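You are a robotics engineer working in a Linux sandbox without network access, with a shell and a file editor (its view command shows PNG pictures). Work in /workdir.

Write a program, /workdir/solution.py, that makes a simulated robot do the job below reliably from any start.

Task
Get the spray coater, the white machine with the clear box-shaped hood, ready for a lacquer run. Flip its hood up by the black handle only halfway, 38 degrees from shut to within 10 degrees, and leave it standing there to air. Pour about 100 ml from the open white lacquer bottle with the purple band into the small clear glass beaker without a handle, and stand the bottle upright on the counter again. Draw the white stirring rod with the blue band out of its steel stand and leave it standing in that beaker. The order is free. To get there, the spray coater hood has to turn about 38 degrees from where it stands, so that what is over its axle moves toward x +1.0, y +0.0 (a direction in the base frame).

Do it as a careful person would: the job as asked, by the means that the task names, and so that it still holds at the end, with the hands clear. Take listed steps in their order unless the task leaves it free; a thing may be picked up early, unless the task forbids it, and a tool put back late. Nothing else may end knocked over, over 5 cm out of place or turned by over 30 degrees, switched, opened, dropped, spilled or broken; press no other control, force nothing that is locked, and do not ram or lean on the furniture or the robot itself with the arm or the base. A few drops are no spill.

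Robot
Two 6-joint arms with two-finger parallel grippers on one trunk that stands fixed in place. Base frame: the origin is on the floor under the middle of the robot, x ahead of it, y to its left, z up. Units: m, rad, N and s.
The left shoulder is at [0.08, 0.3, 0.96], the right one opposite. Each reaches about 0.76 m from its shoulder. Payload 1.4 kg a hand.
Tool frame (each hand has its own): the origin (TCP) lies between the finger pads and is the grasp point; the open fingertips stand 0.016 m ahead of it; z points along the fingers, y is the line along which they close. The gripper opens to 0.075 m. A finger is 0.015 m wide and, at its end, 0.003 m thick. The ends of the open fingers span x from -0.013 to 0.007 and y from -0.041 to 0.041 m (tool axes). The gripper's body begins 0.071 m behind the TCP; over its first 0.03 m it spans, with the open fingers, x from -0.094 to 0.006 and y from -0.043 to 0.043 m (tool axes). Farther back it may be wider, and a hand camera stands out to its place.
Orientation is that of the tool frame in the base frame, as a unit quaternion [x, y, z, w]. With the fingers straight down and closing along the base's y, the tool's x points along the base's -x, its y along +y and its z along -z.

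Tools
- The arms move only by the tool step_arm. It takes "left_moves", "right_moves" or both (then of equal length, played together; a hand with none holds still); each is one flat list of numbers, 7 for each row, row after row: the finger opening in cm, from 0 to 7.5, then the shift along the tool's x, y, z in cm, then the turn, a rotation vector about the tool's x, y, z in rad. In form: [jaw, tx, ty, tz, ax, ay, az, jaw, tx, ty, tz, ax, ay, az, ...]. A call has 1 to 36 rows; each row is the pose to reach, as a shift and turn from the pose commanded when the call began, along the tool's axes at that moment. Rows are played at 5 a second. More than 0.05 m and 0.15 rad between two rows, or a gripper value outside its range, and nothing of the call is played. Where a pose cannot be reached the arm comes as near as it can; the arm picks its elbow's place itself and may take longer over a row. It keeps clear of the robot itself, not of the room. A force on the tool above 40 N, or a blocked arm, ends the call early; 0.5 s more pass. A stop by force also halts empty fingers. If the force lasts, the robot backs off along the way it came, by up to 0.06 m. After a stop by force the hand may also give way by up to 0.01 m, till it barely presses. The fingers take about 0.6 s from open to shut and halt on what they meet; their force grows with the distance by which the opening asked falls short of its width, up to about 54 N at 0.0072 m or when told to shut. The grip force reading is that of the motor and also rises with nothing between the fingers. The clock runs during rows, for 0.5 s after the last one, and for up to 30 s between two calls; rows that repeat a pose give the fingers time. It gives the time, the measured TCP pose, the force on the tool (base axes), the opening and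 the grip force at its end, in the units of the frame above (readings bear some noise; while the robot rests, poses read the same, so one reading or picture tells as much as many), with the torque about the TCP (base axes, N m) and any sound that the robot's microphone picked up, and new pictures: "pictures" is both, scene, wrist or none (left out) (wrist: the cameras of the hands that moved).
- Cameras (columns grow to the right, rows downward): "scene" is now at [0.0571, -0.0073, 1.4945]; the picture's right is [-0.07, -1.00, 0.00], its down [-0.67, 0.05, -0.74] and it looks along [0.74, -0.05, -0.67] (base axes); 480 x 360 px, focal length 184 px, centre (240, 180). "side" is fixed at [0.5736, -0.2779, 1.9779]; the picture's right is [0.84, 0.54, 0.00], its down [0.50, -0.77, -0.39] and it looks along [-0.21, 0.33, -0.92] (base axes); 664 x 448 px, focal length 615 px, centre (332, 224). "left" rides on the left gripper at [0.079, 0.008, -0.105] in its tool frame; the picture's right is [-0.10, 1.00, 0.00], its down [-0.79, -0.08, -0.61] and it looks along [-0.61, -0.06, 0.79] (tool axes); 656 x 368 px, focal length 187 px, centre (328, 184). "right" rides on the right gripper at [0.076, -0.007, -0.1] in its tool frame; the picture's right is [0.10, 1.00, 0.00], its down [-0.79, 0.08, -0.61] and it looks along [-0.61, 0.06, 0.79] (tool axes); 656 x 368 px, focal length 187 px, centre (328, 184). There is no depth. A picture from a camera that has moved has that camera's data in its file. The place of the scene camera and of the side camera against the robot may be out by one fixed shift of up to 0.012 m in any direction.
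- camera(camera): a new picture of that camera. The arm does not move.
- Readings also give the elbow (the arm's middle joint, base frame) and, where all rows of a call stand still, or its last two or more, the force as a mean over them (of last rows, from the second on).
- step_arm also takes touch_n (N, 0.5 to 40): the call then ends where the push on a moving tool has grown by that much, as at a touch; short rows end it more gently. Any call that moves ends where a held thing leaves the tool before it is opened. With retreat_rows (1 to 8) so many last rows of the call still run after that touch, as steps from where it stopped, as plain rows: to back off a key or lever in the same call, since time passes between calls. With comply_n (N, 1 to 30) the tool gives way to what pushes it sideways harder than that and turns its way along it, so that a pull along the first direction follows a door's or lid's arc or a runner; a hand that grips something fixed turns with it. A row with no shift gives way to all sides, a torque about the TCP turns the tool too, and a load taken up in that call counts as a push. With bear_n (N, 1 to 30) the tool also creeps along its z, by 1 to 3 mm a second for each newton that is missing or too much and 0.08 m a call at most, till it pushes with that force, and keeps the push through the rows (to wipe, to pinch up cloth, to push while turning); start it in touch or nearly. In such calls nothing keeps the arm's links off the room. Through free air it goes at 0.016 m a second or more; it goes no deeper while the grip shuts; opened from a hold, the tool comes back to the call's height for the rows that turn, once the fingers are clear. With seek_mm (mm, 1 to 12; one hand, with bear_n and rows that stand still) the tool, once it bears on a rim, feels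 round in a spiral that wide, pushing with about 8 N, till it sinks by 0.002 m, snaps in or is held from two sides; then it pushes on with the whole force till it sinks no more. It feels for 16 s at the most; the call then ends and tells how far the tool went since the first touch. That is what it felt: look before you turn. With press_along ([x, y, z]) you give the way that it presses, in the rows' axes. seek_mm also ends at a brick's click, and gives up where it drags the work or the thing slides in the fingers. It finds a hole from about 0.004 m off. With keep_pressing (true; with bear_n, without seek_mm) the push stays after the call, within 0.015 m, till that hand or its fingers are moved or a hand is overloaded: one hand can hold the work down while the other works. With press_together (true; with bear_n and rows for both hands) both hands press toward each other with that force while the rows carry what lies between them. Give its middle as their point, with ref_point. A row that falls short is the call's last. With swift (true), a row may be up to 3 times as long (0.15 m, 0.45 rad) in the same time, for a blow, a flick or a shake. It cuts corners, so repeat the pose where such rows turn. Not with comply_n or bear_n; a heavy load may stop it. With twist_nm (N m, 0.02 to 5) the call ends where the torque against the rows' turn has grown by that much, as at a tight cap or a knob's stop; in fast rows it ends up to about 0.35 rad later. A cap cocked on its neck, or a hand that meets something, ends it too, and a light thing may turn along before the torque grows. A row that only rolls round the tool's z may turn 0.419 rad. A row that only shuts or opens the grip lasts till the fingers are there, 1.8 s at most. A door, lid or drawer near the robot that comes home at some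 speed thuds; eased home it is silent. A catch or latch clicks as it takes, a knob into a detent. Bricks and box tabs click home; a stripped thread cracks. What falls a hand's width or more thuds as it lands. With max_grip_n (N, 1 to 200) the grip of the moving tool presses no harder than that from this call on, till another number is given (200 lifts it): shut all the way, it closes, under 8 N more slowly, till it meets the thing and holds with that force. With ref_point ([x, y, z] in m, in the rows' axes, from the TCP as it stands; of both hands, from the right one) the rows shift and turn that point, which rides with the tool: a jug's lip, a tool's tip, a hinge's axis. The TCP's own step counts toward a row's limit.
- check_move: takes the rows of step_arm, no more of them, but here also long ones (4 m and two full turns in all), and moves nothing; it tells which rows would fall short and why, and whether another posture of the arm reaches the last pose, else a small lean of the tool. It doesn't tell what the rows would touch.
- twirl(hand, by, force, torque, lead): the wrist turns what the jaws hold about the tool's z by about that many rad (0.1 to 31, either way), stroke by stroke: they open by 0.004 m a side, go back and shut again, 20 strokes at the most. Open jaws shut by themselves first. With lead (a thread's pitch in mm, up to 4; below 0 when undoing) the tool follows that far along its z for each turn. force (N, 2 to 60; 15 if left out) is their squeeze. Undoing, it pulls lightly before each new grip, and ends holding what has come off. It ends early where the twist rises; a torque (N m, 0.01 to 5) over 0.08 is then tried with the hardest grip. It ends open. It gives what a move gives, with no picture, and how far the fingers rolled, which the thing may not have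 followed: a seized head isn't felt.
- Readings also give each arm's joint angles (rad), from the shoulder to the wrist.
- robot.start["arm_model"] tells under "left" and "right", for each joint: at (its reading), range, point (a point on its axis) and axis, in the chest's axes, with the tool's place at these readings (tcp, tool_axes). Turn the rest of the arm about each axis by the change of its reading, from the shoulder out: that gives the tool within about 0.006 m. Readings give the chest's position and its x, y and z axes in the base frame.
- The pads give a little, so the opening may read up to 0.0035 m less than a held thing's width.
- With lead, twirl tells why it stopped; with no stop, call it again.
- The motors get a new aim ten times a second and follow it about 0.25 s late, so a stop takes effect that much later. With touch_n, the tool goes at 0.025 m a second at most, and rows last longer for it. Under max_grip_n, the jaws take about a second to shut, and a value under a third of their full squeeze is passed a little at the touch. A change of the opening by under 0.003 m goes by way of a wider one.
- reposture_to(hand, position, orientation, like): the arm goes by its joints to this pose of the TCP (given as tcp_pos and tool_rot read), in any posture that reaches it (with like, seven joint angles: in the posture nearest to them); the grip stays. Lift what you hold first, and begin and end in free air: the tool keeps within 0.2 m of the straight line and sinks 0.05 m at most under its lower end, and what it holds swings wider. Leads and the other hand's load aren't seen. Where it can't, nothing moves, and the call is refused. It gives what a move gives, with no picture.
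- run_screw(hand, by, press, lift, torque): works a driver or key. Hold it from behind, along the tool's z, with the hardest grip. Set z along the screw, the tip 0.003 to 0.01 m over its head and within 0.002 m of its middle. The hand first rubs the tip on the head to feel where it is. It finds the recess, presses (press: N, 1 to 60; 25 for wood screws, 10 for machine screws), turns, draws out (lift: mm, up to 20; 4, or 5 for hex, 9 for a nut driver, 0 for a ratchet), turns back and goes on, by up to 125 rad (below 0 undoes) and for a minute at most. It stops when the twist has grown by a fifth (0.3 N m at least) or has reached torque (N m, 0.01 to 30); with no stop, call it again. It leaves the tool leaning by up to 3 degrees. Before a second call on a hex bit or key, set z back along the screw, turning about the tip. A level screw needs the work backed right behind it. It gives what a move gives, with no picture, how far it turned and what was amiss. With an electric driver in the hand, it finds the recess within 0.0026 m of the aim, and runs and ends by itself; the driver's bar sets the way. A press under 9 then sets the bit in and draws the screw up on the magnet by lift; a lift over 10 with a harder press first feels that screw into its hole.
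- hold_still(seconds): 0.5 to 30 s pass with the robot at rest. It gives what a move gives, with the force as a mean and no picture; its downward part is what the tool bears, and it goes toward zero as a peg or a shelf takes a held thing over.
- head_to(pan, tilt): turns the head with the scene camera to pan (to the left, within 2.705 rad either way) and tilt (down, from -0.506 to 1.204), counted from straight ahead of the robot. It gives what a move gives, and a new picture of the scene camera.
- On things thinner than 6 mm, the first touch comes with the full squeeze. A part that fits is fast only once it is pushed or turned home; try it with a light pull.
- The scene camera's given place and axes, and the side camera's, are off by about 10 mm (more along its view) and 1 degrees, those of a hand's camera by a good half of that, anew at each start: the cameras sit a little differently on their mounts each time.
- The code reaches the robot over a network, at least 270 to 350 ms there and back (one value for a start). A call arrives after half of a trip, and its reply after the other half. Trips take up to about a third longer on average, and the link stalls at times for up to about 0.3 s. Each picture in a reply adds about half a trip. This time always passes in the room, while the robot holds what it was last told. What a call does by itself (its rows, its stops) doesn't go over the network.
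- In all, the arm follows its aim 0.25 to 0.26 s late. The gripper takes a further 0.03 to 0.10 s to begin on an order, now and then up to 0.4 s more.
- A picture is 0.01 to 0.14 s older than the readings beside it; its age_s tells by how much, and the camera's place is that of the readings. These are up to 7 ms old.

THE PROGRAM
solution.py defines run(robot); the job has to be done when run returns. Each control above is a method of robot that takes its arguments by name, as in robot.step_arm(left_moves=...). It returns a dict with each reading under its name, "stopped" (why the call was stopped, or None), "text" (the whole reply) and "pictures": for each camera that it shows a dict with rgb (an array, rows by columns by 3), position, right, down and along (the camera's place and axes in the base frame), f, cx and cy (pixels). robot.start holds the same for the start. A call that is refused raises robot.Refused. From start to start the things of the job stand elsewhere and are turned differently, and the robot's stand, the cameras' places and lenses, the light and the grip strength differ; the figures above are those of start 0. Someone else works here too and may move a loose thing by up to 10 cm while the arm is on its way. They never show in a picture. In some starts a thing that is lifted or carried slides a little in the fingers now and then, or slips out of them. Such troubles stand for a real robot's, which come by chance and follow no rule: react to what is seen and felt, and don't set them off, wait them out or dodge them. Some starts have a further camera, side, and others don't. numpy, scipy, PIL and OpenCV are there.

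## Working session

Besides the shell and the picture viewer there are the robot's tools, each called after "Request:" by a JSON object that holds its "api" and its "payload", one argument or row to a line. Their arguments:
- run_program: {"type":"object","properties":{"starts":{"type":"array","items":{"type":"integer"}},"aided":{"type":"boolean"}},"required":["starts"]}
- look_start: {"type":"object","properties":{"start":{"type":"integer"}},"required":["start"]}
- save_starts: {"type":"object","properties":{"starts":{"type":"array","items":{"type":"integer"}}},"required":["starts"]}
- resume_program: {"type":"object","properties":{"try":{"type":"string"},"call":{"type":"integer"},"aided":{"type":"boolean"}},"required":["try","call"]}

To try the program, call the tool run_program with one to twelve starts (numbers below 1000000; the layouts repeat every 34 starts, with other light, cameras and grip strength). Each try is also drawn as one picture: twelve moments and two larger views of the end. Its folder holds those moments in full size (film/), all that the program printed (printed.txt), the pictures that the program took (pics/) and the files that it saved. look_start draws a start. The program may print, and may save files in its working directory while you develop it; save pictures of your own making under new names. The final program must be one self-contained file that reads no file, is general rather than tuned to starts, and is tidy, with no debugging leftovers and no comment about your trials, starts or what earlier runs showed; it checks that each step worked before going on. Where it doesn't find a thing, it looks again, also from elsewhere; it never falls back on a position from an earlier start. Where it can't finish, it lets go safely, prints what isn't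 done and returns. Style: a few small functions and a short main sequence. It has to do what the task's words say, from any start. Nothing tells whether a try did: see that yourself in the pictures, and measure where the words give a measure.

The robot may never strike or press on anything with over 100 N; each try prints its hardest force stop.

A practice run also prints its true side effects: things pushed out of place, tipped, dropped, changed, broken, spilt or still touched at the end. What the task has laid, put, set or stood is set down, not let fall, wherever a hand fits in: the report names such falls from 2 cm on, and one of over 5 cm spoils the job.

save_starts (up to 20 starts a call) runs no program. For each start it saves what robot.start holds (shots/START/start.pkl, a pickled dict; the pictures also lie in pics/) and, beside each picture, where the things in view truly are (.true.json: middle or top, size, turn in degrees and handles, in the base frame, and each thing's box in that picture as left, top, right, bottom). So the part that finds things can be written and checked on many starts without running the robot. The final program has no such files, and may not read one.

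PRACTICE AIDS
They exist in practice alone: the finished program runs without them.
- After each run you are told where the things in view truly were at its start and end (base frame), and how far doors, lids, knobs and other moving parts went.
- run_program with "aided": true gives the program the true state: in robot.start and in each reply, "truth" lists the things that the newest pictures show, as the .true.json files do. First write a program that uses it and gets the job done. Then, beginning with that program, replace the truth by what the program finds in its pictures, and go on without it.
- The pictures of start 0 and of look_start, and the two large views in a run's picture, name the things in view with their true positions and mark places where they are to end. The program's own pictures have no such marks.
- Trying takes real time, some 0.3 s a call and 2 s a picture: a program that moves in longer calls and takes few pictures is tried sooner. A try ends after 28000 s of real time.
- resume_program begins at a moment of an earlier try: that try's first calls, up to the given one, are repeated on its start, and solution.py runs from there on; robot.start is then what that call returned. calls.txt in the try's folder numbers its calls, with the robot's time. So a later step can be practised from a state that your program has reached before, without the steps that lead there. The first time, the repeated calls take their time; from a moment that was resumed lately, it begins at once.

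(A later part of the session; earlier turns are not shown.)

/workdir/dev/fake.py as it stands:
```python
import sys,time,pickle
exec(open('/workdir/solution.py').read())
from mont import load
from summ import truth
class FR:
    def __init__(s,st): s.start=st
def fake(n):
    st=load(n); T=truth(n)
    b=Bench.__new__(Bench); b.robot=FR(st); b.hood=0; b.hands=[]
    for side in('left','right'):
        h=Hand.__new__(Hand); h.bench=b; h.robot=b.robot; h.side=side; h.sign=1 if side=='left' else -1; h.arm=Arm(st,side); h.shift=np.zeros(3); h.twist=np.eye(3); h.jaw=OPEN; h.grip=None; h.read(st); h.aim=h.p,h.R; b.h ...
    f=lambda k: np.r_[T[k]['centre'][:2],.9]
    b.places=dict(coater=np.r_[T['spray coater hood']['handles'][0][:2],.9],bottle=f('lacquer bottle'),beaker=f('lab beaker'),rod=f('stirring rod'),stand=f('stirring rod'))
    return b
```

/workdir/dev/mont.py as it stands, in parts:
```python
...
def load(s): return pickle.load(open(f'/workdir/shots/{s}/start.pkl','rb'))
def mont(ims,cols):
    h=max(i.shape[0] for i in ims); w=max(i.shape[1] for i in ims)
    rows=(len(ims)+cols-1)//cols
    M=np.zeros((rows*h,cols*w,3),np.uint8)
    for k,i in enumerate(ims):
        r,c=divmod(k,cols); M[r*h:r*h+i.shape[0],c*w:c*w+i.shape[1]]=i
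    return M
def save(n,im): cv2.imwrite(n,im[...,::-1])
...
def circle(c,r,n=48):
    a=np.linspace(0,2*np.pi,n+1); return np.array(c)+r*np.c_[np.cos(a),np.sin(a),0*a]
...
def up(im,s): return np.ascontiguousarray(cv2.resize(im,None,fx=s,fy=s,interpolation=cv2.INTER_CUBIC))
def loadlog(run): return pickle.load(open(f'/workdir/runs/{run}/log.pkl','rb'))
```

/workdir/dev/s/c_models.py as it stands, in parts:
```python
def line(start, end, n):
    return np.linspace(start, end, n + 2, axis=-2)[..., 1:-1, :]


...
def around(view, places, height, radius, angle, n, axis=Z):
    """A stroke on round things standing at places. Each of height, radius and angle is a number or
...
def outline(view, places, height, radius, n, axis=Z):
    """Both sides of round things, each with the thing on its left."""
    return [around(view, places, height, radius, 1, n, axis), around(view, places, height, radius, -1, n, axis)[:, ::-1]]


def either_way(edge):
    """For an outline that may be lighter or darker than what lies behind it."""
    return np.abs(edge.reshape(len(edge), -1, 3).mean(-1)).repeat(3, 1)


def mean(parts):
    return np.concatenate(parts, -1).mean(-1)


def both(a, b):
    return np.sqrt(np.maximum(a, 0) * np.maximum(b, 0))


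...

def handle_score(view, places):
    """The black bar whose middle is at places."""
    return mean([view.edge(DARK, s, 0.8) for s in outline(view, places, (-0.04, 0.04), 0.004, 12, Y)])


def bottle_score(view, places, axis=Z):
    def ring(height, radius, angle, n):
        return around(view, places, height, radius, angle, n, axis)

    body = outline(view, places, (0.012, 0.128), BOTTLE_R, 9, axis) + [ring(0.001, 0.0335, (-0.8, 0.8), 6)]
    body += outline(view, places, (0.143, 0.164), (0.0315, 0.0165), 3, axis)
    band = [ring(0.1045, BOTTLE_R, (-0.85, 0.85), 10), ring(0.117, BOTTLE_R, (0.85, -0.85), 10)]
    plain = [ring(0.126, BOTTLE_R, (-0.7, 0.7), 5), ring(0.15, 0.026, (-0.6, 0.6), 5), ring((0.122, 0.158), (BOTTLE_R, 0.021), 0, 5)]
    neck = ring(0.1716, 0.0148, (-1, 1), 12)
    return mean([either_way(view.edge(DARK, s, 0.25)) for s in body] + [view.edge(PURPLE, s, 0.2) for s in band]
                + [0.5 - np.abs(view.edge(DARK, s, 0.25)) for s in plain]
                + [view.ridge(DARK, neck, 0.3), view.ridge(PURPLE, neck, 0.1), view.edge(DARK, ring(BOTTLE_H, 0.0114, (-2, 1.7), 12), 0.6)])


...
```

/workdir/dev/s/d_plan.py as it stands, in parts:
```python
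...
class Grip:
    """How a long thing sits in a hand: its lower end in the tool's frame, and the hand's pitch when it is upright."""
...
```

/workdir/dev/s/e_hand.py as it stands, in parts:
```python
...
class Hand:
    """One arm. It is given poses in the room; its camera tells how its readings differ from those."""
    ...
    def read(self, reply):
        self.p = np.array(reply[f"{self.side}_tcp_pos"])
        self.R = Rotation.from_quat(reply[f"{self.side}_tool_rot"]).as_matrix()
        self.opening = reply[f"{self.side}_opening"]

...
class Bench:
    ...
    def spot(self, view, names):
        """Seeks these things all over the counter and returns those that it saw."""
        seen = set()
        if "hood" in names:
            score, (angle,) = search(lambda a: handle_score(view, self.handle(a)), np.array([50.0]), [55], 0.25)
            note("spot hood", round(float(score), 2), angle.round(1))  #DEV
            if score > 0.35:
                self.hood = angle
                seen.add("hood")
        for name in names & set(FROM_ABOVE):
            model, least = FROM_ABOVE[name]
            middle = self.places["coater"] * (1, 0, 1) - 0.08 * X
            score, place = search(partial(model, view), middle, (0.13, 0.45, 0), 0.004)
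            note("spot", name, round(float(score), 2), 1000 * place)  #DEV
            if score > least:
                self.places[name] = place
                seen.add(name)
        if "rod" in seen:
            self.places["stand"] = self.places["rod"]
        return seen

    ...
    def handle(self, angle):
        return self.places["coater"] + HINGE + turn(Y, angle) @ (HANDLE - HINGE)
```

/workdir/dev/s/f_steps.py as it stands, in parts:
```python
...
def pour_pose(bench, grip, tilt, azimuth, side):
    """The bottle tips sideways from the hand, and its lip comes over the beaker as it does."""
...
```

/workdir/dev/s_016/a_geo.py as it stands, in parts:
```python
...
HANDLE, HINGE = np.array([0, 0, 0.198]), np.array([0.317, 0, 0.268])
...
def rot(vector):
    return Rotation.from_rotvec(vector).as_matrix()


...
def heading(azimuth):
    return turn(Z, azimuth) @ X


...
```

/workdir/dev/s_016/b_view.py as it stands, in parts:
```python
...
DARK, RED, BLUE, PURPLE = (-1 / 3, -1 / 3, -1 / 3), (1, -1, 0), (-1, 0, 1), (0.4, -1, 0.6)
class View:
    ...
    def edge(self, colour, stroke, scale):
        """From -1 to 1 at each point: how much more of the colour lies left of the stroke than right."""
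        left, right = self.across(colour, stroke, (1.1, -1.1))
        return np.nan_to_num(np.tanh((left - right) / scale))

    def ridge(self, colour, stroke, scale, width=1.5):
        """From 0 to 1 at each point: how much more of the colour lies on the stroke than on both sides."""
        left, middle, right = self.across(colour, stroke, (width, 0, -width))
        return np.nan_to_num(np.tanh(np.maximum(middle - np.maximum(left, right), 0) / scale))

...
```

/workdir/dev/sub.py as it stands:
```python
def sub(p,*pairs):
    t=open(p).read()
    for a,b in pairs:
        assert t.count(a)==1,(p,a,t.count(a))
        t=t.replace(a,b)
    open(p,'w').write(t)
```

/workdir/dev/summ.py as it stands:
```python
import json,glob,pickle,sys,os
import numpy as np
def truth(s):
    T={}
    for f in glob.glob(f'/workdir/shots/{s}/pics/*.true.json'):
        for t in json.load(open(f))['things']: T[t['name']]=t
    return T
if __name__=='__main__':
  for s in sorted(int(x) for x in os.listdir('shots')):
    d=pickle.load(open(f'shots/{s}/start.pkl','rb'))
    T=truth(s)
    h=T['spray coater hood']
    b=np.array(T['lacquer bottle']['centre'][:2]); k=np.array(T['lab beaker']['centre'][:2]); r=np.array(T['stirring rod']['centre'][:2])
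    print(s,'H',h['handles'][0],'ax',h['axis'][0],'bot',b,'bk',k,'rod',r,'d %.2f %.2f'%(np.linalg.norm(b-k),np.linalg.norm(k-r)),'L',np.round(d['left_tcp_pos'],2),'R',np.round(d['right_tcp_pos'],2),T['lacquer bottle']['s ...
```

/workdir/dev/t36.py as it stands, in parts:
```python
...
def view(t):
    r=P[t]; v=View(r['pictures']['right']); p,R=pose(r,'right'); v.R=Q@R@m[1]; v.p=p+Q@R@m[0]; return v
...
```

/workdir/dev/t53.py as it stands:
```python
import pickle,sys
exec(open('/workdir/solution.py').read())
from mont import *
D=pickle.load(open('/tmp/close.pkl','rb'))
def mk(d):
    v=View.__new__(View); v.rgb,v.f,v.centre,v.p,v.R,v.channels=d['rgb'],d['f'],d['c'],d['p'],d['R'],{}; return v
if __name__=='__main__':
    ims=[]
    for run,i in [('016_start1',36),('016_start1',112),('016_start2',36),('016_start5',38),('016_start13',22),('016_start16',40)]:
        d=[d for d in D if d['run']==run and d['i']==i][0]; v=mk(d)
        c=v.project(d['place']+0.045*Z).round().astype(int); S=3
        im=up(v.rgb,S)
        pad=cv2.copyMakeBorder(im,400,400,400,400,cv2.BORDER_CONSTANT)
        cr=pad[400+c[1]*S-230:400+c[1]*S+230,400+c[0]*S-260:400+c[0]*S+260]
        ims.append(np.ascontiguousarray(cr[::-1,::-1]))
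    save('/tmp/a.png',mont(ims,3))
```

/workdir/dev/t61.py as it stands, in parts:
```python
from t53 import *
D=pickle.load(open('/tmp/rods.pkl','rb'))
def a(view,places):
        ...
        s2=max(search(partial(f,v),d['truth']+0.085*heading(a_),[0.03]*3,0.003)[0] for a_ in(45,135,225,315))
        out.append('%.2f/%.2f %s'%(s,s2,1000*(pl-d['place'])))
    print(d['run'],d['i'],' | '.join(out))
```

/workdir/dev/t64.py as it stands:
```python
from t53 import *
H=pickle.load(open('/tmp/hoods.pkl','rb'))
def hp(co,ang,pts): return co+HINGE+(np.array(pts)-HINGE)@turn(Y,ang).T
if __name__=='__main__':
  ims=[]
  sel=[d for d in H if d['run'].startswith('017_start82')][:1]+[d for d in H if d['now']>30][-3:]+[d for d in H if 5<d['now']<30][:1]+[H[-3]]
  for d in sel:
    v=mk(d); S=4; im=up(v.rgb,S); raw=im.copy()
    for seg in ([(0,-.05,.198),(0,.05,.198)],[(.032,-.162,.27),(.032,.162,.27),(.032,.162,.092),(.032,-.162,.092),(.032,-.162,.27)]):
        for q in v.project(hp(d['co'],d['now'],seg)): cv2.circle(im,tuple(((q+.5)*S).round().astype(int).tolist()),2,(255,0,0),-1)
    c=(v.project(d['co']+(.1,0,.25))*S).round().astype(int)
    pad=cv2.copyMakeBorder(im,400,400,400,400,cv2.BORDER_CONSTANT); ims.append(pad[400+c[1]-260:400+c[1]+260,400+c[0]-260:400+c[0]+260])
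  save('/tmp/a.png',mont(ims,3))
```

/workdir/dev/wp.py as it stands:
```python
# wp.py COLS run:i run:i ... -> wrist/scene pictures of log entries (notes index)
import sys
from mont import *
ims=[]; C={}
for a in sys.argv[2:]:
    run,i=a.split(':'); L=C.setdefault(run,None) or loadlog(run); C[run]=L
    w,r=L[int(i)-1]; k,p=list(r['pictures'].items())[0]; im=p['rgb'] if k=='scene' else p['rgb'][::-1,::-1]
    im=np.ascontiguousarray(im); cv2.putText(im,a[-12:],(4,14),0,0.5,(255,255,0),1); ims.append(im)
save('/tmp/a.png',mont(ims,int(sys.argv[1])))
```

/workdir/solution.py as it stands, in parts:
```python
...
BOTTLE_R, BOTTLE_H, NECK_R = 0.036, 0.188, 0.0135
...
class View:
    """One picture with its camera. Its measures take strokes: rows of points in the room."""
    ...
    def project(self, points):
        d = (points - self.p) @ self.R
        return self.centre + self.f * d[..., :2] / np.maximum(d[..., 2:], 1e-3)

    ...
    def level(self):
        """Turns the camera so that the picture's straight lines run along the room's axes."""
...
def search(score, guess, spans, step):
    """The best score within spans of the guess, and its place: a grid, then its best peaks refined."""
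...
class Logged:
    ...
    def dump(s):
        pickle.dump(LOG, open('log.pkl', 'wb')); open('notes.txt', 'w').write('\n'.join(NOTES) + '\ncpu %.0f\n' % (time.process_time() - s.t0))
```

View /tmp/a.png

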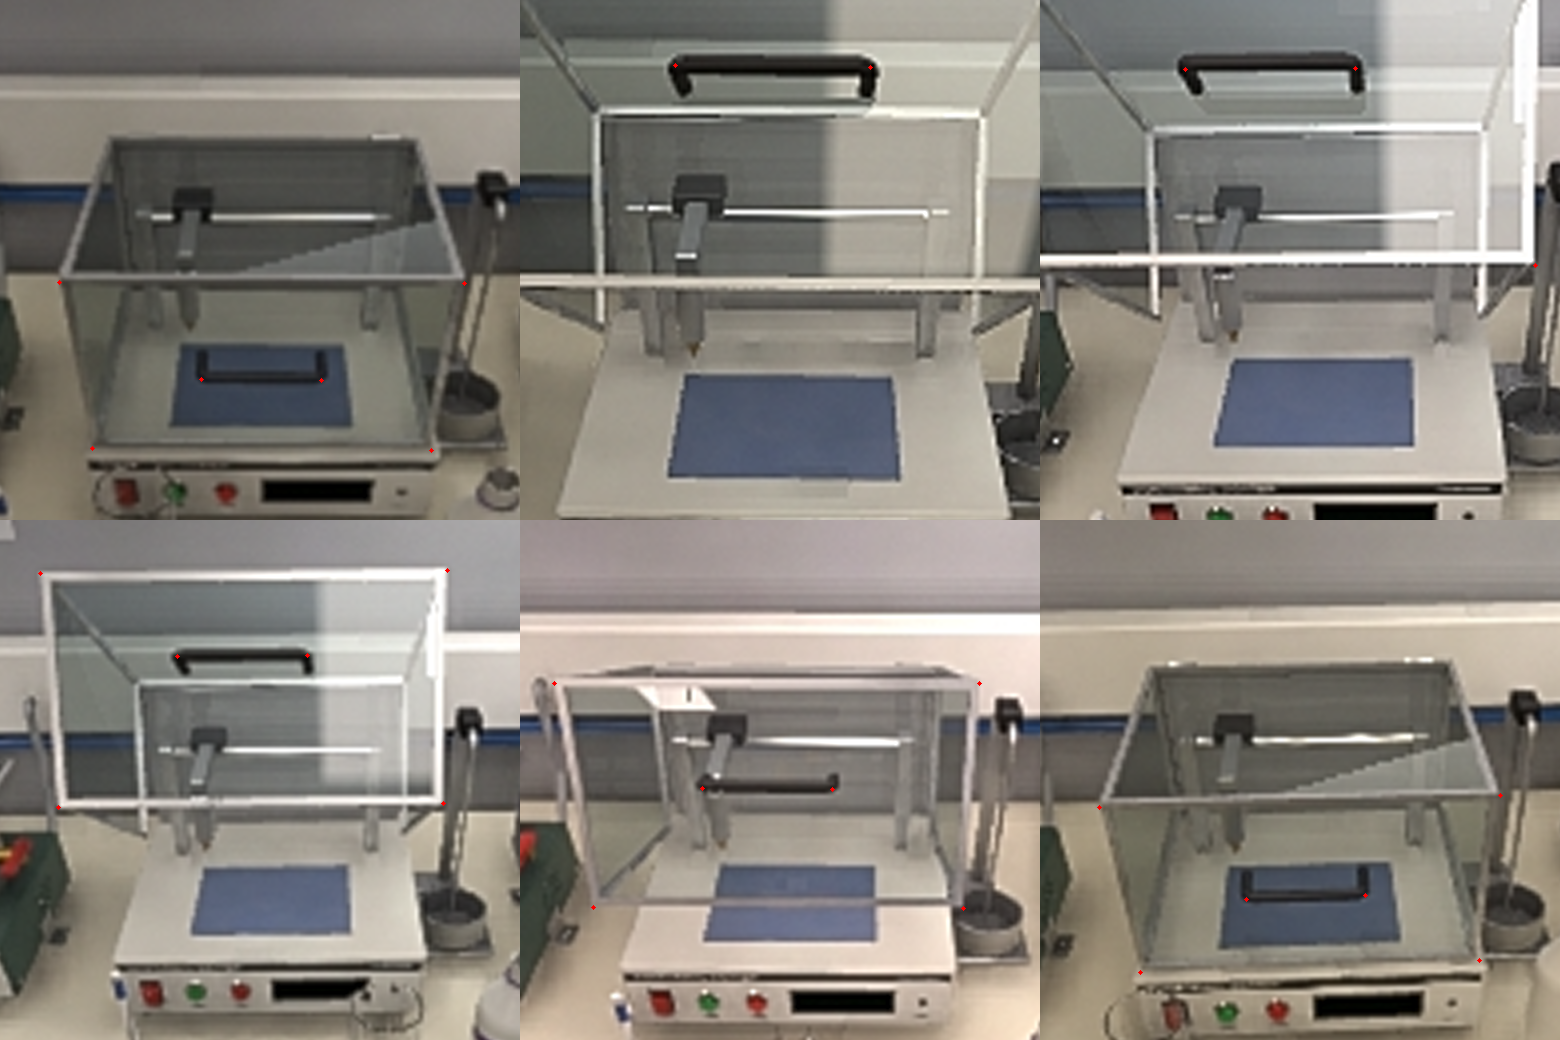

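```bash
cd /workdir/dev; cat > t65.py <<'E'
from t64 import *
def P(co,a,pts):
    Rm=rot(np.radians(a)*Y)
    return co+HINGE+(np.asarray(pts)-HINGE)@Rm.transpose(0,2,1)
def old(v,co,a): return handle_score(v,P(co,a,[HANDLE])[:,0])
def bar(v,pl,span,n): return np.minimum(*[v.edge(DARK,s,0.8) for s in (outline(v,pl,span,0.004,n,Y)[0],outline(v,pl,span,0.004,n,Y)[1][:,::-1][:,::-1])])
def f1(v,co,a):
    pl=P(co,a,[HANDLE])[:,0]
    def dark(span,n): return v.ridge(DARK,pl[:,None]+line(span[0]*Y,span[1]*Y,n),0.5,0.009*v.f/np.linalg.norm(pl[0]-v.p))
    return mean([dark((-.045,.045),12)])-mean([dark((-.09,-.058),5),dark((.058,.09),5)])
def f2(v,co,a):
    w=0.009*v.f/np.linalg.norm(co+HANDLE-v.p)
    def dark(p,q,n): return v.ridge(DARK,P(co,a,line(HANDLE+p,HANDLE+q,n)),0.5,w)
    b=mean([dark(-.045*Y,.045*Y,12)])-mean([dark(-.09*Y,-.058*Y,5),dark(.058*Y,.09*Y,5)])
    st=mean([dark(s*.05*Y+.012*X,s*.05*Y+.03*X,3) for s in(1,-1)])
    return both(b,st)
def f3(v,co,a):
    w=0.009*v.f/np.linalg.norm(co+HANDLE-v.p)
    def dark(p,q,n): return v.ridge(DARK,P(co,a,line(HANDLE+p,HANDLE+q,n)),0.5,w)
    return mean([dark(-.045*Y,.045*Y,12)]+[dark(s*.05*Y+.012*X,s*.05*Y+.03*X,3) for s in(1,-1)])-mean([dark(-.09*Y,-.058*Y,5),dark(.058*Y,.09*Y,5)])
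a=np.arange(-5,80,.25)[:,None]
for f in (old,f1,f2,f3):
    R=[]
    for d in H:
        v=mk(d); s=f(v,d['co'],a); near=np.abs(a[:,0]-d['now'])<2.5; far=np.abs(a[:,0]-d['now'])>4
        R.append((s[near].max(),s[far].max(),a[near][s[near].argmax(),0]-d['now'],a[far][s[far].argmax(),0],d['now']))
    R=np.array(R); k=np.argsort(R[:,0]-R[:,1])[:4]
    print(f.__name__,'true',np.percentile(R[:,0],[0,5,50]).round(2).tolist(),'false',np.percentile(R[:,1],[50,95,100]).round(2).tolist(),'err',np.percentile(R[:,2],[0,50,100]).round(2).tolist(),[(H[i]['run'],R[i].round(2).tolist()) for i in k])
E
python3 t65.py
```

```text
old true [0.47, 0.52, 0.65] false [0.4, 0.53, 0.6] err [-0.75, -0.25, 1.05] [('017_start82:4', [0.53, 0.6, -0.25, 16.25, -0.0]), ('014_start26:2', [0.52, 0.44, -0.25, 21.5, -0.0]), ('shot12', [0.52, 0.45, 0.0, 16.25, 0.0]), ('shot7', [0.59, 0.51, -0.25, 16.0, 0.0])]
f1 true [0.65, 0.74, 0.85] false [0.2, 0.37, 0.51] err [-0.75, -0.25, 1.05] [('006_start105:4', [0.89, 0.51, -0.25, 22.75, -0.0]), ('shot21', [0.82, 0.4, -0.5, 15.75, 0.0]), ('017_start82:4', [0.75, 0.31, 0.0, 16.0, -0.0]), ('014_start26:2', [0.68, 0.23, 0.0, 13.25, -0.0])]
f2 true [0.66, 0.77, 0.84] false [0.16, 0.34, 0.46] err [-0.75, -0.25, 1.05] [('shot31', [0.85, 0.46, -0.75, 23.75, 0.0]), ('shot26', [0.77, 0.35, 0.25, 22.75, 0.0]), ('008_start0:31', [0.66, 0.2, -0.25, 23.25, 18.0]), ('014_start26:2', [0.76, 0.28, 0.25, 21.25, -0.0])]
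f3 true [0.71, 0.77, 0.85] false [0.15, 0.31, 0.43] err [-0.75, -0.25, 1.05] [('shot26', [0.76, 0.32, 0.25, 22.75, 0.0]), ('shot31', [0.88, 0.43, -0.75, 23.75, 0.0]), ('shot36', [0.86, 0.38, -0.5, 24.25, 0.0]), ('014_start26:2', [0.74, 0.26, 0.0, 21.0, -0.0])]
```

```bash
cd /workdir/dev; python3 - <<'E'
from sub import sub
t=open('s/c_models.py').read()
a=t.index('def handle_score'); b=t.index('def bottle_score')
t=t[:a]+'''def hood_score(view, coater, angles):
    """The black handle: two stems, and a bar that ends at them."""
    width = 0.009 * view.f / np.linalg.norm(coater + HANDLE - view.p)

    def dark(start, end, n):
        stroke = (HANDLE - HINGE + line(start, end, n)) @ rot(np.radians(-angles) * Y)
        return view.ridge(DARK, coater + HINGE + stroke, 0.5, width)

    stems = [dark((0.012, y, 0), (0.03, y, 0), 3) for y in (-0.05, 0.05)]
    beyond = [dark(0.058 * side, 0.09 * side, 5) for side in (Y, -Y)]
    return mean([dark(-0.045 * Y, 0.045 * Y, 12), *stems]) - mean(beyond)


'''+t[b:]
open('s/c_models.py','w').write(t)
sub('s/e_hand.py',('''search(lambda a: handle_score(view, self.handle(a)), np.array([50.0]), [55], 0.25)''','''search(partial(hood_score, view, self.places["coater"]), np.array([38.0]), [42], 0.25)'''),('''            if score > 0.35:
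                self.hood''','''            if score > 0.5:
                self.hood'''))
E
./build.sh; cat > t66.py <<'E'
exec(open('/workdir/solution.py').read())
from mont import *
from fake import FR
import glob,pickle
OUT=[]; ims=[]
for p in sorted(glob.glob('../runs/01[6-9]_*/log.pkl'))+['../runs/009_start0/log.pkl']:
    run=p.split('/')[-2]; L=loadlog(run); st=L[0][1]
    class B: robot=FR(st)
    hands={s:Hand(B,s) for s in('left','right')}; k=0
    for i,(w,r) in enumerate(L):
        if not(('pour_lacquer/take/look' in w) and r.get('pictures')) or k>=2: continue
        side,pic=list(r['pictures'].items())[0]; h=hands[side]; h.read(r); k+=1
        T={t['name']:t for t in r['truth']}
        v=View(pic); v.R=h.R@h.camera[1]; Q=v.level(); v.p=h.p+Q@h.R@h.camera[0]
        tb=np.r_[T['lacquer bottle']['centre'][:2],.9]
        s,pl=search(partial(bottle_score,v),tb,[0.03]*3,0.003)
        OUT.append(dict(run=run,i=i,rgb=v.rgb,f=v.f,c=v.centre,p=v.p,R=v.R,truth=tb,place=pl,s=s))
        if k==2:
            S=3; im=up(v.rgb,S)
            for h_,r_,n in(((0.012,0.128),BOTTLE_R,9),((0.143, 0.164), (0.0315, 0.0165), 3),((.176,.186),NECK_R,2)):
                for st_ in outline(v,pl[None],h_,r_,n):
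                    for q in v.project(st_[0]): cv2.circle(im,tuple(((q+.5)*S).round().astype(int).tolist()),2,(255,0,0),-1)
            c=(v.project(pl+.11*Z)*S).round().astype(int); pad=cv2.copyMakeBorder(im,500,500,500,500,cv2.BORDER_CONSTANT)
            ims.append(np.ascontiguousarray(pad[500+c[1]-330:500+c[1]+330,500+c[0]-160:500+c[0]+160][::-1,::-1])); print(run,round(float(s),2),1000*(pl-tb),round(v.f))
pickle.dump(OUT,open('/tmp/bots.pkl','wb'))
save('/tmp/a.png',mont(ims,5))
E
python3 t66.py
```

```text
965 ../solution.py
016_start1 0.45 [ 2.6 -1.3  0.7] 187
016_start13 0.5 [10.5 -3.9 -4.1] 187
016_start16 0.56 [-5.4 -4.7 10.7] 187
016_start2 0.57 [  8.1  -3.  -10.7] 187
016_start5 0.59 [0.  0.4 6.2] 187
017_start41 0.3 [-1.1 -2.6  0.2] 187
017_start69 0.28 [ 8.6 -1.1  3.9] 187
017_start74 0.42 [-4.1  2.6 14.1] 187
017_start82 0.4 [-2.2  1.5 11.5] 187
009_start0 0.66 [ 6.6 -1.1 -3. ] 187
```

View /tmp/a.png

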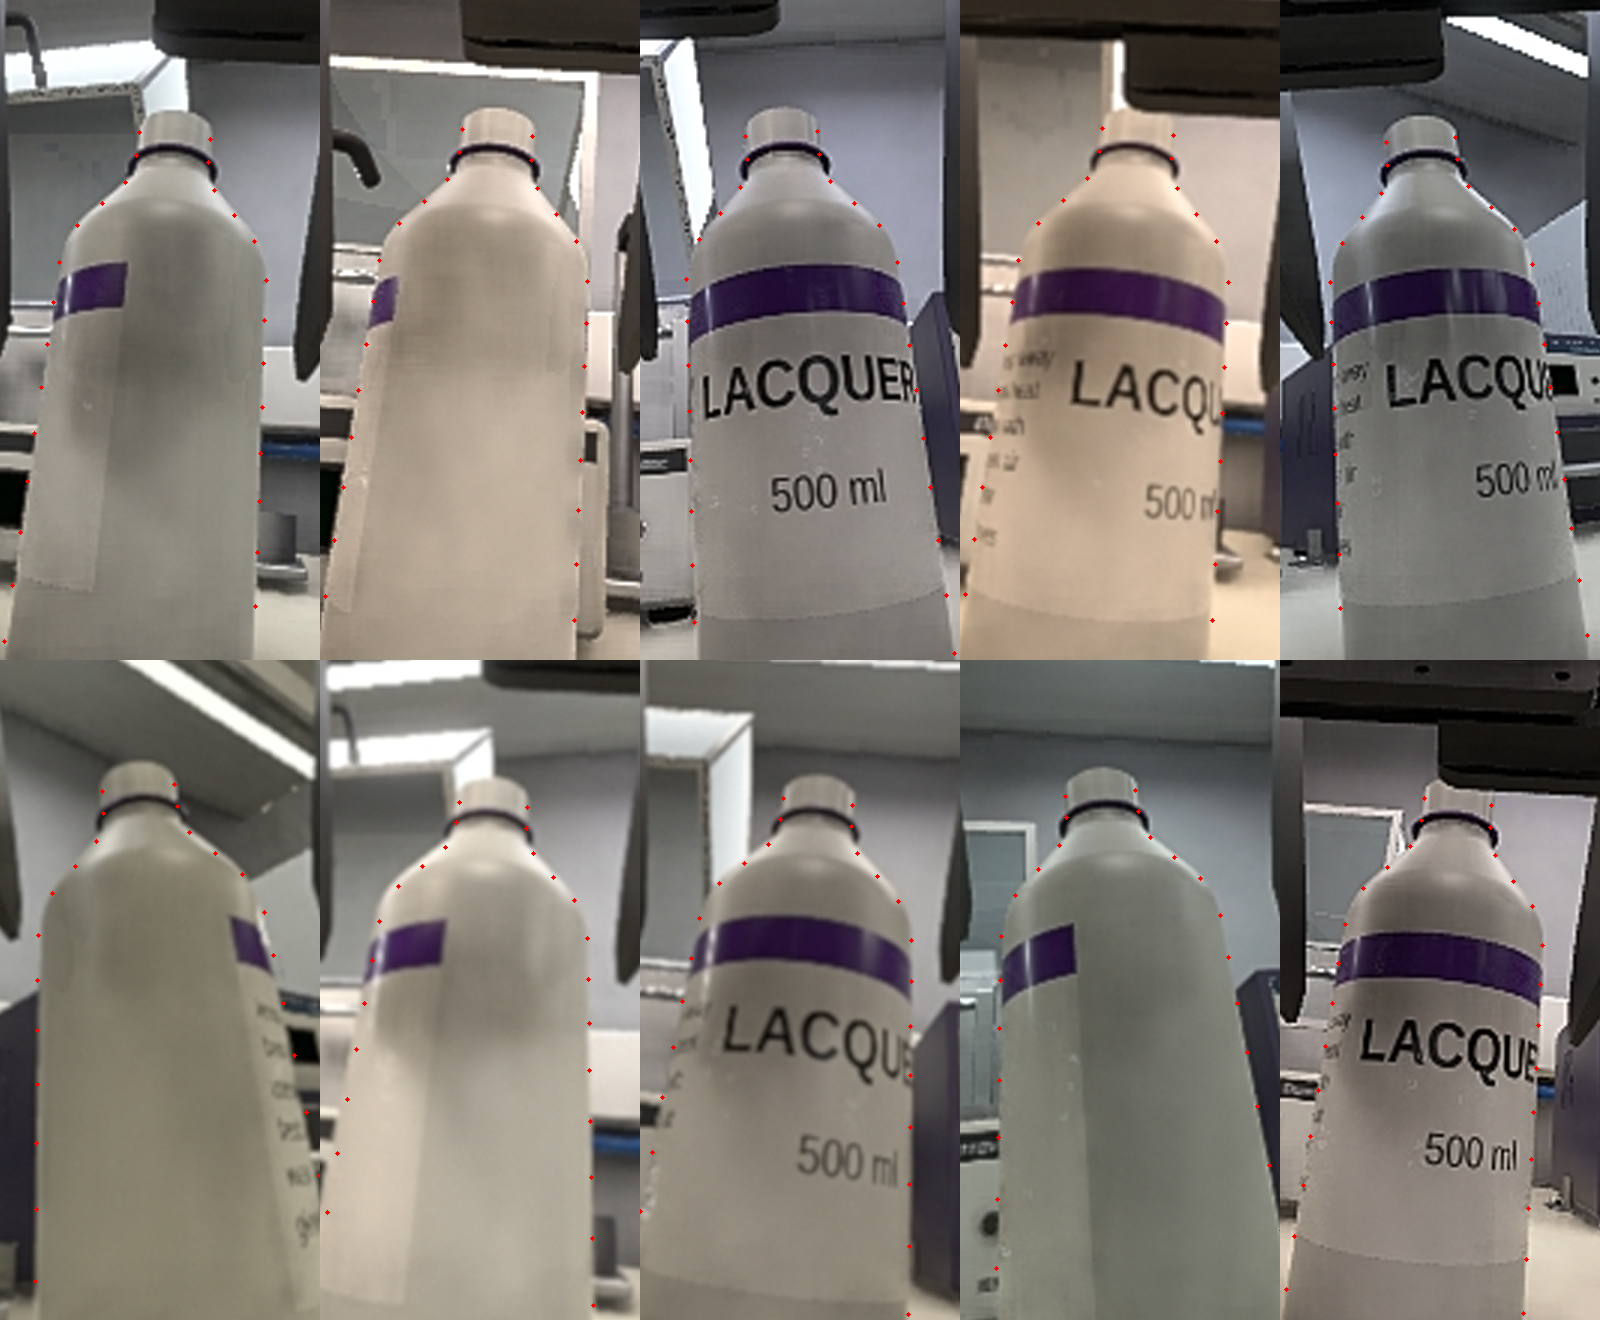

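```bash
cd /workdir/dev; cat > t67.py <<'E'
from t53 import *
D=pickle.load(open('/tmp/bots.pkl','rb'))
def nb(view,places):
    body=outline(view,places,(0.045,0.128),BOTTLE_R,12)+outline(view,places,(0.143,0.164),(0.0315,0.0165),6)
    collar=view.ridge(DARK,around(view,places,0.1716,0.0148,(-0.9,0.9),12),0.6,3)
    return both(mean([either_way(view.edge(DARK,s,0.15)) for s in body]),mean([collar]))
for d in D:
    v=mk(d); out=[]
    for f in (bottle_score,nb):
        s,pl=search(partial(f,v),d['truth'],[0.03,.03,.021],0.003)
        s2=max(search(partial(f,v),d['truth']+0.075*heading(a_),[0.03,.03,.021],0.003)[0] for a_ in(0,90,180,270))
        out.append('%.2f/%.2f %s'%(s,s2,1000*(pl-d['place'])))
    print(d['run'],d['i'],' | '.join(out))
E
time python3 t67.py
cat > t68.py <<'E'
from fake import *
b=fake(1); b.hood=38
for h,p in ((0.08,20),(0.09,15),(0.1,14),(0.105,9)):
  g=Grip('bottle',h,p,.072)
  for side,cam in (('l',((0.079, 0.008, -0.105),[-0.10, 1.00, 0.00],[-0.79, -0.08, -0.61],[-0.61, -0.06, 0.79])),):
    for sd in (1,-1):
        out=[]
        for tilt in (0,30,45,55,65,75,85):
            P,R=pour_pose(b,g,tilt,0,sd)
            v=View(dict(rgb=None,f=187,cx=328,cy=184,position=P+R@cam[0],right=R@cam[1],down=R@cam[2],along=R@cam[3]))
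            uv=v.project(around(v,b.places['beaker'][None],0,.035,(-2,2),24)[0])
            out.append('%d:(%d,%d)'%(tilt,min(uv[:,0].min(),656-uv[:,0].max()),min(uv[:,1].min(),368-uv[:,1].max())))
        print(h,p,side,sd,' '.join(out))
E
python3 t68.py
```

```text
016_start1 23 0.49/0.27 [0. 0. 0.] | 0.88/0.60 [-2.  -0.8 -1.1]
016_start1 25 0.45/0.20 [0. 0. 0.] | 0.83/0.58 [-1.3 -0.  -1.1]
016_start13 9 0.45/0.30 [0. 0. 0.] | 0.79/0.67 [-8.1 -0.9 -3.6]
016_start13 11 0.50/0.28 [0. 0. 0.] | 0.86/0.71 [-6.1 -0.4 -4.5]
016_start16 23 0.60/0.27 [0. 0. 0.] | 0.85/0.53 [-2.3  0.8 -1.5]
016_start16 25 0.56/0.20 [0. 0. 0.] | 0.83/0.52 [-4.3  0.5 -3.4]
016_start2 23 0.49/0.35 [0. 0. 0.] | 0.69/0.55 [ 6.2 -0.4  1.9]
016_start2 25 0.57/0.31 [0. 0. 0.] | 0.81/0.69 [3.6 0.4 2.4]
016_start5 23 0.67/0.29 [0. 0. 0.] | 0.87/0.66 [-8.6  4.7 -4.7]
016_start5 25 0.59/0.25 [0. 0. 0.] | 0.91/0.39 [ 0.2 -0.4 -0. ]
017_start41 23 0.33/0.26 [0. 0. 0.] | 0.72/0.43 [-1.7  1.7 -1.1]
017_start41 25 0.30/0.21 [0. 0. 0.] | 0.79/0.29 [ 4.3 -3.   3.2]
017_start69 23 0.35/0.22 [0. 0. 0.] | 0.73/0.51 [-7.6 -1.7 -3.4]
017_start69 25 0.28/0.20 [0. 0. 0.] | 0.63/0.47 [10.7  1.   7.9]
017_start74 23 0.52/0.24 [0. 0. 0.] | 0.78/0.47 [6.7 0.2 3.5]
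017_start74 25 0.42/0.19 [0. 0. 0.] | 0.73/0.45 [-1.7 -0.  -2.6]
017_start82 52 0.43/0.21 [0. 0. 0.] | 0.84/0.47 [-7.4  1.1 -4.7]
017_start82 54 0.40/0.19 [0. 0. 0.] | 0.82/0.48 [-1.9  1.1 -2.2]
009_start0 28 0.61/0.34 [0. 0. 0.] | 0.79/0.72 [-7.1 -0.  -2.4]
009_start0 30 0.66/0.35 [0. 0. 0.] | 0.81/0.76 [-3.7  0.4 -1.7]
0.08 20 l 1 0:(23,-158) 30:(-6,53) 45:(19,105) 55:(37,141) 65:(55,120) 75:(70,86) 85:(83,57)
0.08 20 l -1 0:(24,-61) 30:(39,104) 45:(66,144) 55:(85,125) 65:(104,95) 75:(121,67) 85:(134,43)
0.09 15 l 1 0:(-42,-257) 30:(-30,26) 45:(8,85) 55:(33,125) 65:(56,135) 75:(76,103) 85:(91,77)
0.09 15 l -1 0:(-35,-121) 30:(19,86) 45:(56,129) 55:(80,138) 65:(103,109) 75:(123,82) 85:(138,61)
0.1 14 l 1 0:(-82,-342) 30:(-48,0) 45:(-2,67) 55:(25,110) 65:(50,145) 75:(72,114) 85:(88,87)
0.1 14 l -1 0:(-71,-174) 30:(3,67) 45:(44,115) 55:(72,148) 65:(96,118) 75:(118,92) 85:(134,70)
0.105 9 l 1 0:(-225,-522) 30:(-81,-22) 45:(-17,53) 55:(19,99) 65:(51,136) 75:(77,125) 85:(95,100)
0.105 9 l -1 0:(-176,-260) 30:(-20,54) 45:(32,105) 55:(66,140) 65:(95,126) 75:(119,101) 85:(138,81)
real	0m27.226s
user	0m27.198s
sys	0m0.204s
```

```bash
cd /workdir/dev; cat > t69.py <<'E'
from t53 import *
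import time
def nb(view,places):
    body=[mean([either_way(view.edge(DARK,s,0.15)) for s in side]) for side in zip(outline(view,places,(0.045,0.128),BOTTLE_R,9),outline(view,places,(0.143,0.164),(0.0315,0.0165),6))]
    collar=view.ridge(DARK,around(view,places,0.1716,0.0148,(-0.9,0.9),12),0.6,3)
    plain=1-mean([np.abs(view.edge(DARK,around(view,places,h,r,(-0.7,0.7),6),0.15)) for h,r in((0.126,BOTTLE_R),(0.15,0.026))])
    return both(both(*body),plain*mean([collar]))
rng=np.random.default_rng(1)
sets={'bot':(pickle.load(open('/tmp/bots.pkl','rb')),nb),'rod':(pickle.load(open('/tmp/rods.pkl','rb')),near_stand_score),
 'dip':([d for d in D if d['dip']],beaker_score),'pour':([d for d in D if 52<d['tilt']<61 ][::2],near_beaker_score)}
for k in sys.argv[1:]:
    S,f=sets[k]
    for d in S:
        v=mk(d); t0=time.time(); g=d['place']+rng.uniform(-1,1,3)*(.07,.07,.008)
        s,pl=search(partial(f,v),g,[0.111,.111,.015],0.003); t1=time.time()-t0
        s2,p2=search(lambda p:f(v,p)*(np.linalg.norm(p-d['place'],axis=1)>.03),g,[0.111,.111,.015],0.003)
        print(k,d['run'],d['i'],'%.2f %s false %.2f %s %.1fs'%(s,1000*(pl-d['place']),s2,1000*(p2-d['place']),t1),flush=True)
E
python3 t69.py bot dip > /tmp/o1.txt & python3 t69.py rod pour > /tmp/o2.txt; wait; cat /tmp/o1.txt /tmp/o2.txt
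```

```text
bot 016_start1 23 0.78 [-0.3 -0.3 -0.3] false 0.57 [-26.7  -7.  -11.9] 0.6s
bot 016_start1 25 0.70 [-0.6  0.3 -0.5] false 0.34 [ 171.2 -125.3   -5.9] 0.6s
bot 016_start13 9 0.74 [1.4 0.2 0. ] false 0.60 [28.8  3.   9.6] 0.6s
bot 016_start13 11 0.75 [-5.4 -0.3 -3.7] false 0.55 [27.2  1.7 17.5] 0.6s
bot 016_start16 23 0.77 [ 1.3  0.1 -0.1] false 0.57 [27.6 -1.8 11.9] 0.6s
bot 016_start16 25 0.73 [-0.5 -0.1  0.1] false 0.55 [26.8 -0.4 19. ] 0.6s
bot 016_start2 23 0.69 [-1.9  0.5 -0.7] false 0.49 [36.9  0.5 12.4] 0.6s
bot 016_start2 25 0.70 [-0.4  0.2 -0.2] false 0.56 [37.1  1.7 23.6] 0.8s
bot 016_start5 23 0.76 [-1.   0.2 -0.1] false 0.56 [ 33.9 -20.5  15.7] 0.8s
bot 016_start5 25 0.78 [ 0.1  0.9 -1.7] false 0.59 [ 21.3 -13.8  17.1] 0.8s
bot 017_start41 23 0.64 [ 1.6 -1.4  1. ] false 0.51 [ 21.7 -17.4  11.7] 0.6s
bot 017_start41 25 0.63 [ 4.2 -3.1  3.1] false 0.49 [ 19.2 -14.7  17.9] 0.6s
bot 017_start69 23 0.67 [-7.3 -1.6 -3.3] false 0.53 [-27.4  -4.8 -11.9] 0.6s
bot 017_start69 25 0.57 [-4.2  0.9 -3.3] false 0.42 [28.   4.4 21.6] 0.6s
bot 017_start74 23 0.65 [ 1.2 -0.2  0.7] false 0.54 [37.4  3.7 19.7] 0.6s
bot 017_start74 25 0.65 [-3.1 -0.3 -3.4] false 0.52 [29.5 -1.7 22.6] 0.6s
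bot 017_start82 52 0.74 [-1.9  0.1 -0.8] false 0.52 [31.  -6.1 19.1] 0.6s
bot 017_start82 54 0.70 [0.8 0.3 0.9] false 0.48 [24.4 -2.5 17.4] 0.6s
bot 009_start0 28 0.72 [13.8 -1.   4.8] false 0.61 [34.8  0.7 11.5] 0.6s
bot 009_start0 30 0.66 [-4.9  0.  -2.1] false 0.56 [29.   0.6 17.3] 0.6s
dip 016_start1 270 0.42 [-0.1 -0.   0.1] false 0.25 [ 26.5  -6.2 -12.9] 0.9s
dip 016_start13 102 0.50 [-0.7  0.1  0.3] false 0.36 [ 36.8   1.8 -13.6] 0.9s
dip 016_start16 90 0.56 [-0.4 -0.2  0.4] false 0.24 [ 15.6 -33.9  -9.2] 0.9s
dip 016_start2 92 0.44 [ 0.1  0.  -0.1] false 0.25 [ 30.6  -4.7 -14.5] 0.9s
dip 016_start5 90 0.56 [ 0.9  0.3 -0.2] false 0.31 [ 38.    4.5 -16.7] 1.0s
dip 016_start7 40 0.66 [-0.6  0.1  0.3] false 0.20 [ 32.8 -59.9   9. ] 1.0s
rod 016_start1 260 0.67 [ 0.8 -0.3 -0.4] false 0.50 [27.7 -9.9 -6.1] 0.9s
rod 016_start1 262 0.67 [-2.1  0.7  0.5] false 0.32 [ 30.6 -11.9   1.2] 0.6s
rod 016_start13 92 0.74 [-0.1 -0.1 -0.1] false 0.53 [29.6 -1.5 -5.6] 0.6s
rod 016_start13 94 0.67 [-3.   0.2  0. ] false 0.35 [31.7 -0.5 -4.3] 0.6s
rod 016_start16 80 0.69 [-0.2  0.1 -0.1] false 0.53 [-29.8   1.    4.2] 0.7s
rod 016_start16 82 0.69 [1.4 0.1 0.1] false 0.33 [31.3 -0.1 -1. ] 0.7s
rod 016_start2 82 0.70 [-2.7  1.8  0.6] false 0.44 [-24.7  16.    6.4] 0.7s
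rod 016_start2 84 0.66 [-4.3  2.8  0.4] false 0.33 [ 23.8 -18.2  -3.7] 0.6s
rod 016_start5 80 0.79 [-2.1  0.4  0.1] false 0.58 [-29.1   7.7   3.1] 0.7s
rod 016_start5 82 0.70 [-1.6  0.5  0.2] false 0.42 [-28.8   8.4  -0.2] 0.7s
rod 016_start7 30 0.73 [-2.6  0.8  0.5] false 0.49 [-28.1   9.4   4.8] 0.8s
rod 016_start7 32 0.66 [-2.2  0.6 -0.1] false 0.32 [-20.    5.9  21.7] 0.7s
rod 009_start0 85 0.52 [-1.2  1.4  0.3] false 0.29 [-18.9  22.2   7.1] 0.8s
rod 009_start0 87 0.52 [ 2.1 -2.5  0.2] false 0.25 [-16.1  19.4  20.1] 0.7s
pour 009_start0 45 0.81 [ 3.3  1.7 -1.7] false 0.47 [85.8 69.7 15.4] 0.9s
pour 016_start1 40 0.75 [-5.8 -2.   3.3] false 0.35 [109.9 -46.8  19.8] 0.9s
pour 016_start1 55 0.74 [-1.9 -1.8  1.1] false 0.32 [-24.9 -13.9  16.8] 0.9s
pour 016_start1 106 0.74 [ 2.1  1.1 -1.6] false 0.33 [124.4  26.   12.3] 0.9s
pour 016_start1 131 0.77 [ 0.6  0.3 -0.7] false 0.33 [-24.1 -14.2  17.1] 0.9s
pour 016_start1 156 0.75 [ 4.5  2.3 -3.3] false 0.36 [164.2 120.    7.2] 0.9s
pour 016_start1 173 0.75 [-10.1  -4.5   7.2] false 0.32 [-24.7 -12.6  18.8] 0.9s
pour 016_start1 220 0.75 [ 2.6  0.3 -1.6] false 0.47 [130.9 -49.6  10.8] 0.9s
pour 016_start13 28 0.78 [ 1.2  1.7 -1.5] false 0.34 [-26.3 -15.2  20.2] 0.9s
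pour 016_start16 42 0.88 [ 0.4  0.  -0.1] false 0.58 [145.4  -5.6  -5.9] 1.1s
pour 016_start2 42 0.75 [-0.6 -0.7  0.5] false 0.33 [119.6 -20.   18.1] 1.0s
pour 016_start5 42 0.87 [-0.9 -0.6  0.9] false 0.42 [-22.9 -20.   17.8] 0.9s
```

```bash
cd /workdir/dev; cat > pt.py <<'E'
# pour trace against truth
import sys,re
from mont import *
for run in sys.argv[1:]:
    L=loadlog(run); out=[]; last=0
    for l in open(f'../runs/{run}/notes.txt'):
        m=re.match(r'\s*(\d+) t\d+ ',l)
        if m: last=int(m[1]); continue
        w=l.split()
        if w and w[0]=='held': held=' '.join(w[1:])
        if w and w[0] in('tilt','back'):
            T={t['name']:t for t in L[last-1][1].get('truth',[])}; b=T.get('lacquer bottle'); k=T.get('lab beaker')
            d=(1000*(np.array(b['centre'])-k['centre'])).round() if b and k else ''
            out.append(f"{last} {' '.join(w)[:26]} true {b and b['tilt']} {d} held {held}")
    print(run); print('\n'.join(out))
E
python3 pt.py 017_start82; grep -h "tilt" ../runs/016_start{2,5,13,16}/notes.txt ../runs/009_start0/notes.txt | awk '{if($4>0 && p==0) printf "%s ", $2; p=$4}'; echo; sed -n '/plan take the bottle/,/plan pour/p' ../runs/017_start82/notes.txt | cut -c1-140 | head -30
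```

```text
017_start82

77.5 77.5 77.5 77.5 77.5 
      plan take the bottle and pour ['left', -10] room 5
      plan move [] room 18
 52 t138 attempt/persist/pour_lacquer/take/travel/move l p[ 367 -152 1025] lag[ 2 -5  1] sag[-0.1 -0.3  0. ] op74.7 
 53 t139 attempt/persist/pour_lacquer/take/look/picture l p[ 368 -152 1025] lag[ 1 -4  0] sag[-0.  -0.3  0.1] op74.7 
      coater 0.45
      look left shift [ 24.4 -15.9 -12.2] twist [ 3.  -0.5 -1.5]
      find bottle 0.41 [ 1.9  3.2 -0.8]
 54 t142 attempt/persist/pour_lacquer/take/move l p[ 411 -151 1026] lag[ 4 -3  0] sag[-0.8  0.2  0.3] op74.7 
 55 t143 attempt/persist/pour_lacquer/take/look/picture l p[ 412 -151 1026] lag[ 4 -3  0] sag[-0.8  0.2  0.3] op74.7 
      coater 0.4
      look left shift [ 23.6 -16.3 -11.3] twist [ 3.  -0.3 -1.7]
      find bottle 0.4 [2.8 0.6 1.3]
 56 t146 attempt/persist/pour_lacquer/take/move l p[ 477 -161 1023] lag[ 3 -1 -6] sag[ 0.5  0.5 -0.1] op74.7 
 57 t148 attempt/persist/pour_lacquer/take/set_jaw l p[ 477 -160 1023] lag[ 3 -1 -6] sag[ 0.5  0.4 -0.1] op71.0 
 58 t149 attempt/persist/pour_lacquer/take/picture l p[ 477 -161 1023] lag[ 3 -1 -6] sag[ 0.5  0.4 -0.1] op71.0 
 59 t151 attempt/persist/pour_lacquer/move l p[ 474 -156 1027] lag[ 5 -4 38] sag[-4.8 -3.5  0.4] op71.0 
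 60 t152 attempt/persist/pour_lacquer/move l p[ 477 -162 1052] lag[ 4  0 58] sag[-7.8 -5.2  1.1] op71.0 
 61 t153 attempt/persist/pour_lacquer/look/picture l p[ 477 -162 1052] lag[ 4  0 58] sag[-7.8 -5.2  1.1] op71.0 
      held 0.39 [ 79.1   0.  -10.5] -6.5
      look left shift [ 23.6 -16.3 -11.3] twist [ 3.  -0.3 -1.7]
      plan pour ['left', 9, -16, 1] room 5
```

```bash
cd /workdir/dev; sed -n '/plan pour/,/plan reach the rod/p' ../runs/017_start82/notes.txt | cut -c1-140 | head -50; python3 wp.py 2 017_start82:61 017_start82:66 017_start82:67 017_start74:32
```

```text
      plan pour ['left', 9, -16, 1] room 5
      plan move [] room 29
 62 t160 attempt/persist/pour_lacquer/persist/pour/travel/move l p[ 503   32 1078] lag[ 8 -2 43] sag[-5.4 -6.6  0.1] op71.0 
 63 t160 attempt/persist/pour_lacquer/persist/pour/move l p[ 506   31 1064] lag[ 8 -3 43] sag[-5.1 -6.7  0.4] op71.0 
 64 t163 attempt/persist/pour_lacquer/persist/pour/move l p[ 510   30 1052] lag[ 5 -2 52] sag[-6.  -7.1  0.1] op71.0 
 65 t165 attempt/persist/pour_lacquer/persist/pour/move l p[ 514   45 1056] lag[ 4 -2 58] sag[-6.  -7.9 -0.1] op71.0 
 66 t166 attempt/persist/pour_lacquer/persist/pour/look/picture l p[ 514   45 1057] lag[ 4 -2 57] sag[-6.  -7.9 -0.1] op71.0 
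      held 0.35 [86.3  0.  21. ] 10.2
      coater 0.2
      look left shift [ 23.6 -16.3 -11.3] twist [ 2.   0.5 -2.1]
      find beaker 0.74 [10.7  1.7 -2.2]
 67 t168 attempt/persist/pour_lacquer/persist/pour/move l p[ 514   37 1062] lag[ 8 -6 54] sag[-5.7 -7.7  0.1] op71.0 
 68 t170 attempt/persist/pour_lacquer/persist/pour/move l p[ 518   32 1063] lag[ 8 -6 52] sag[-5.3 -7.7  0.3] op71.0 
      plan move [] room 24
 69 t176 attempt/persist/pour_lacquer/persist/put_bottle/travel/move l p[ 477 -160 1066] lag[ 7 -4 43] sag[-7.7 -4.1  0.5] op71.0 
 70 t177 attempt/persist/pour_lacquer/persist/put_bottle/look/picture l p[ 477 -160 1066] lag[ 7 -4 43] sag[-7.7 -4.1  0.4] op71.0 
      held 0.3 [82.9  0.  11.6] 3.1
      look left shift [ 23.6 -16.3 -11.3] twist [ 3.  -0.3 -1.7]
 71 t179 attempt/persist/pour_lacquer/persist/put_bottle/move l p[ 478 -161 1052] lag[ 6 -1 33] sag[-6.1 -3.2  0.6] op71.0 
 72 t180 attempt/persist/pour_lacquer/persist/put_bottle/move l p[ 474 -157 1027] lag[ 7 -2 35] sag[-6.4 -3.5  0.9] op71.0 
 73 t183 attempt/persist/pour_lacquer/persist/put_bottle/move l p[ 474 -159 1022] lag[  2   0 -10] sag[0.9 0.3 0.3] op71.0 
 74 t184 attempt/persist/pour_lacquer/persist/put_bottle/let_go/move l p[ 474 -160 1023] lag[ 0  0 -1] sag[0.1 0.1 0.1] op71.0 
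 75 t185 attempt/persist/pour_lacquer/persist/put_bottle/let_go/set_jaw l p[ 473 -160 1023] lag[ 1  1 -1] sag[0.1 0.1 0.1] op75.0 
 76 t187 attempt/persist/pour_lacquer/persist/put_bottle/let_go/move l p[ 402 -147 1028] lag[-1  1  6] sag[-1.  -0.5  0.3] op75.0 
      plan move [] room 1
 77 t192 attempt/persist/pour_lacquer/survey/park/travel/move l p[ 226  417 1090] lag[0 0 1] sag[-0.  -0.2  0.1] op75.0 
      coater 0.59
      spot hood 0.62 16.1
      spot beaker 0.57 [576.5 118.  900. ]
      spot rod 0.59 [461.2 189.5 900. ]
      spot bottle 0.42 [ 494.5 -177.   900. ]
      coater 0.59
      spot hood 0.62 16.1
      spot beaker 0.57 [576.5 118.  900. ]
      spot rod 0.6 [461.5 189.5 900. ]
      spot bottle 0.42 [ 495.  -177.2  900. ]
      plan reach the rod ['left', -15] room 61Traceback (most recent call last):
  File "/workdir/dev/wp.py", line 7, in <module>
    w,r=L[int(i)-1]; k,p=list(r['pictures'].items())[0]; im=p['rgb'] if k=='scene' else p['rgb'][::-1,::-1]
                         ~~~~~~~~~~~~~~~~~~~~~~~~~~~^^^
IndexError: list index out of range
```

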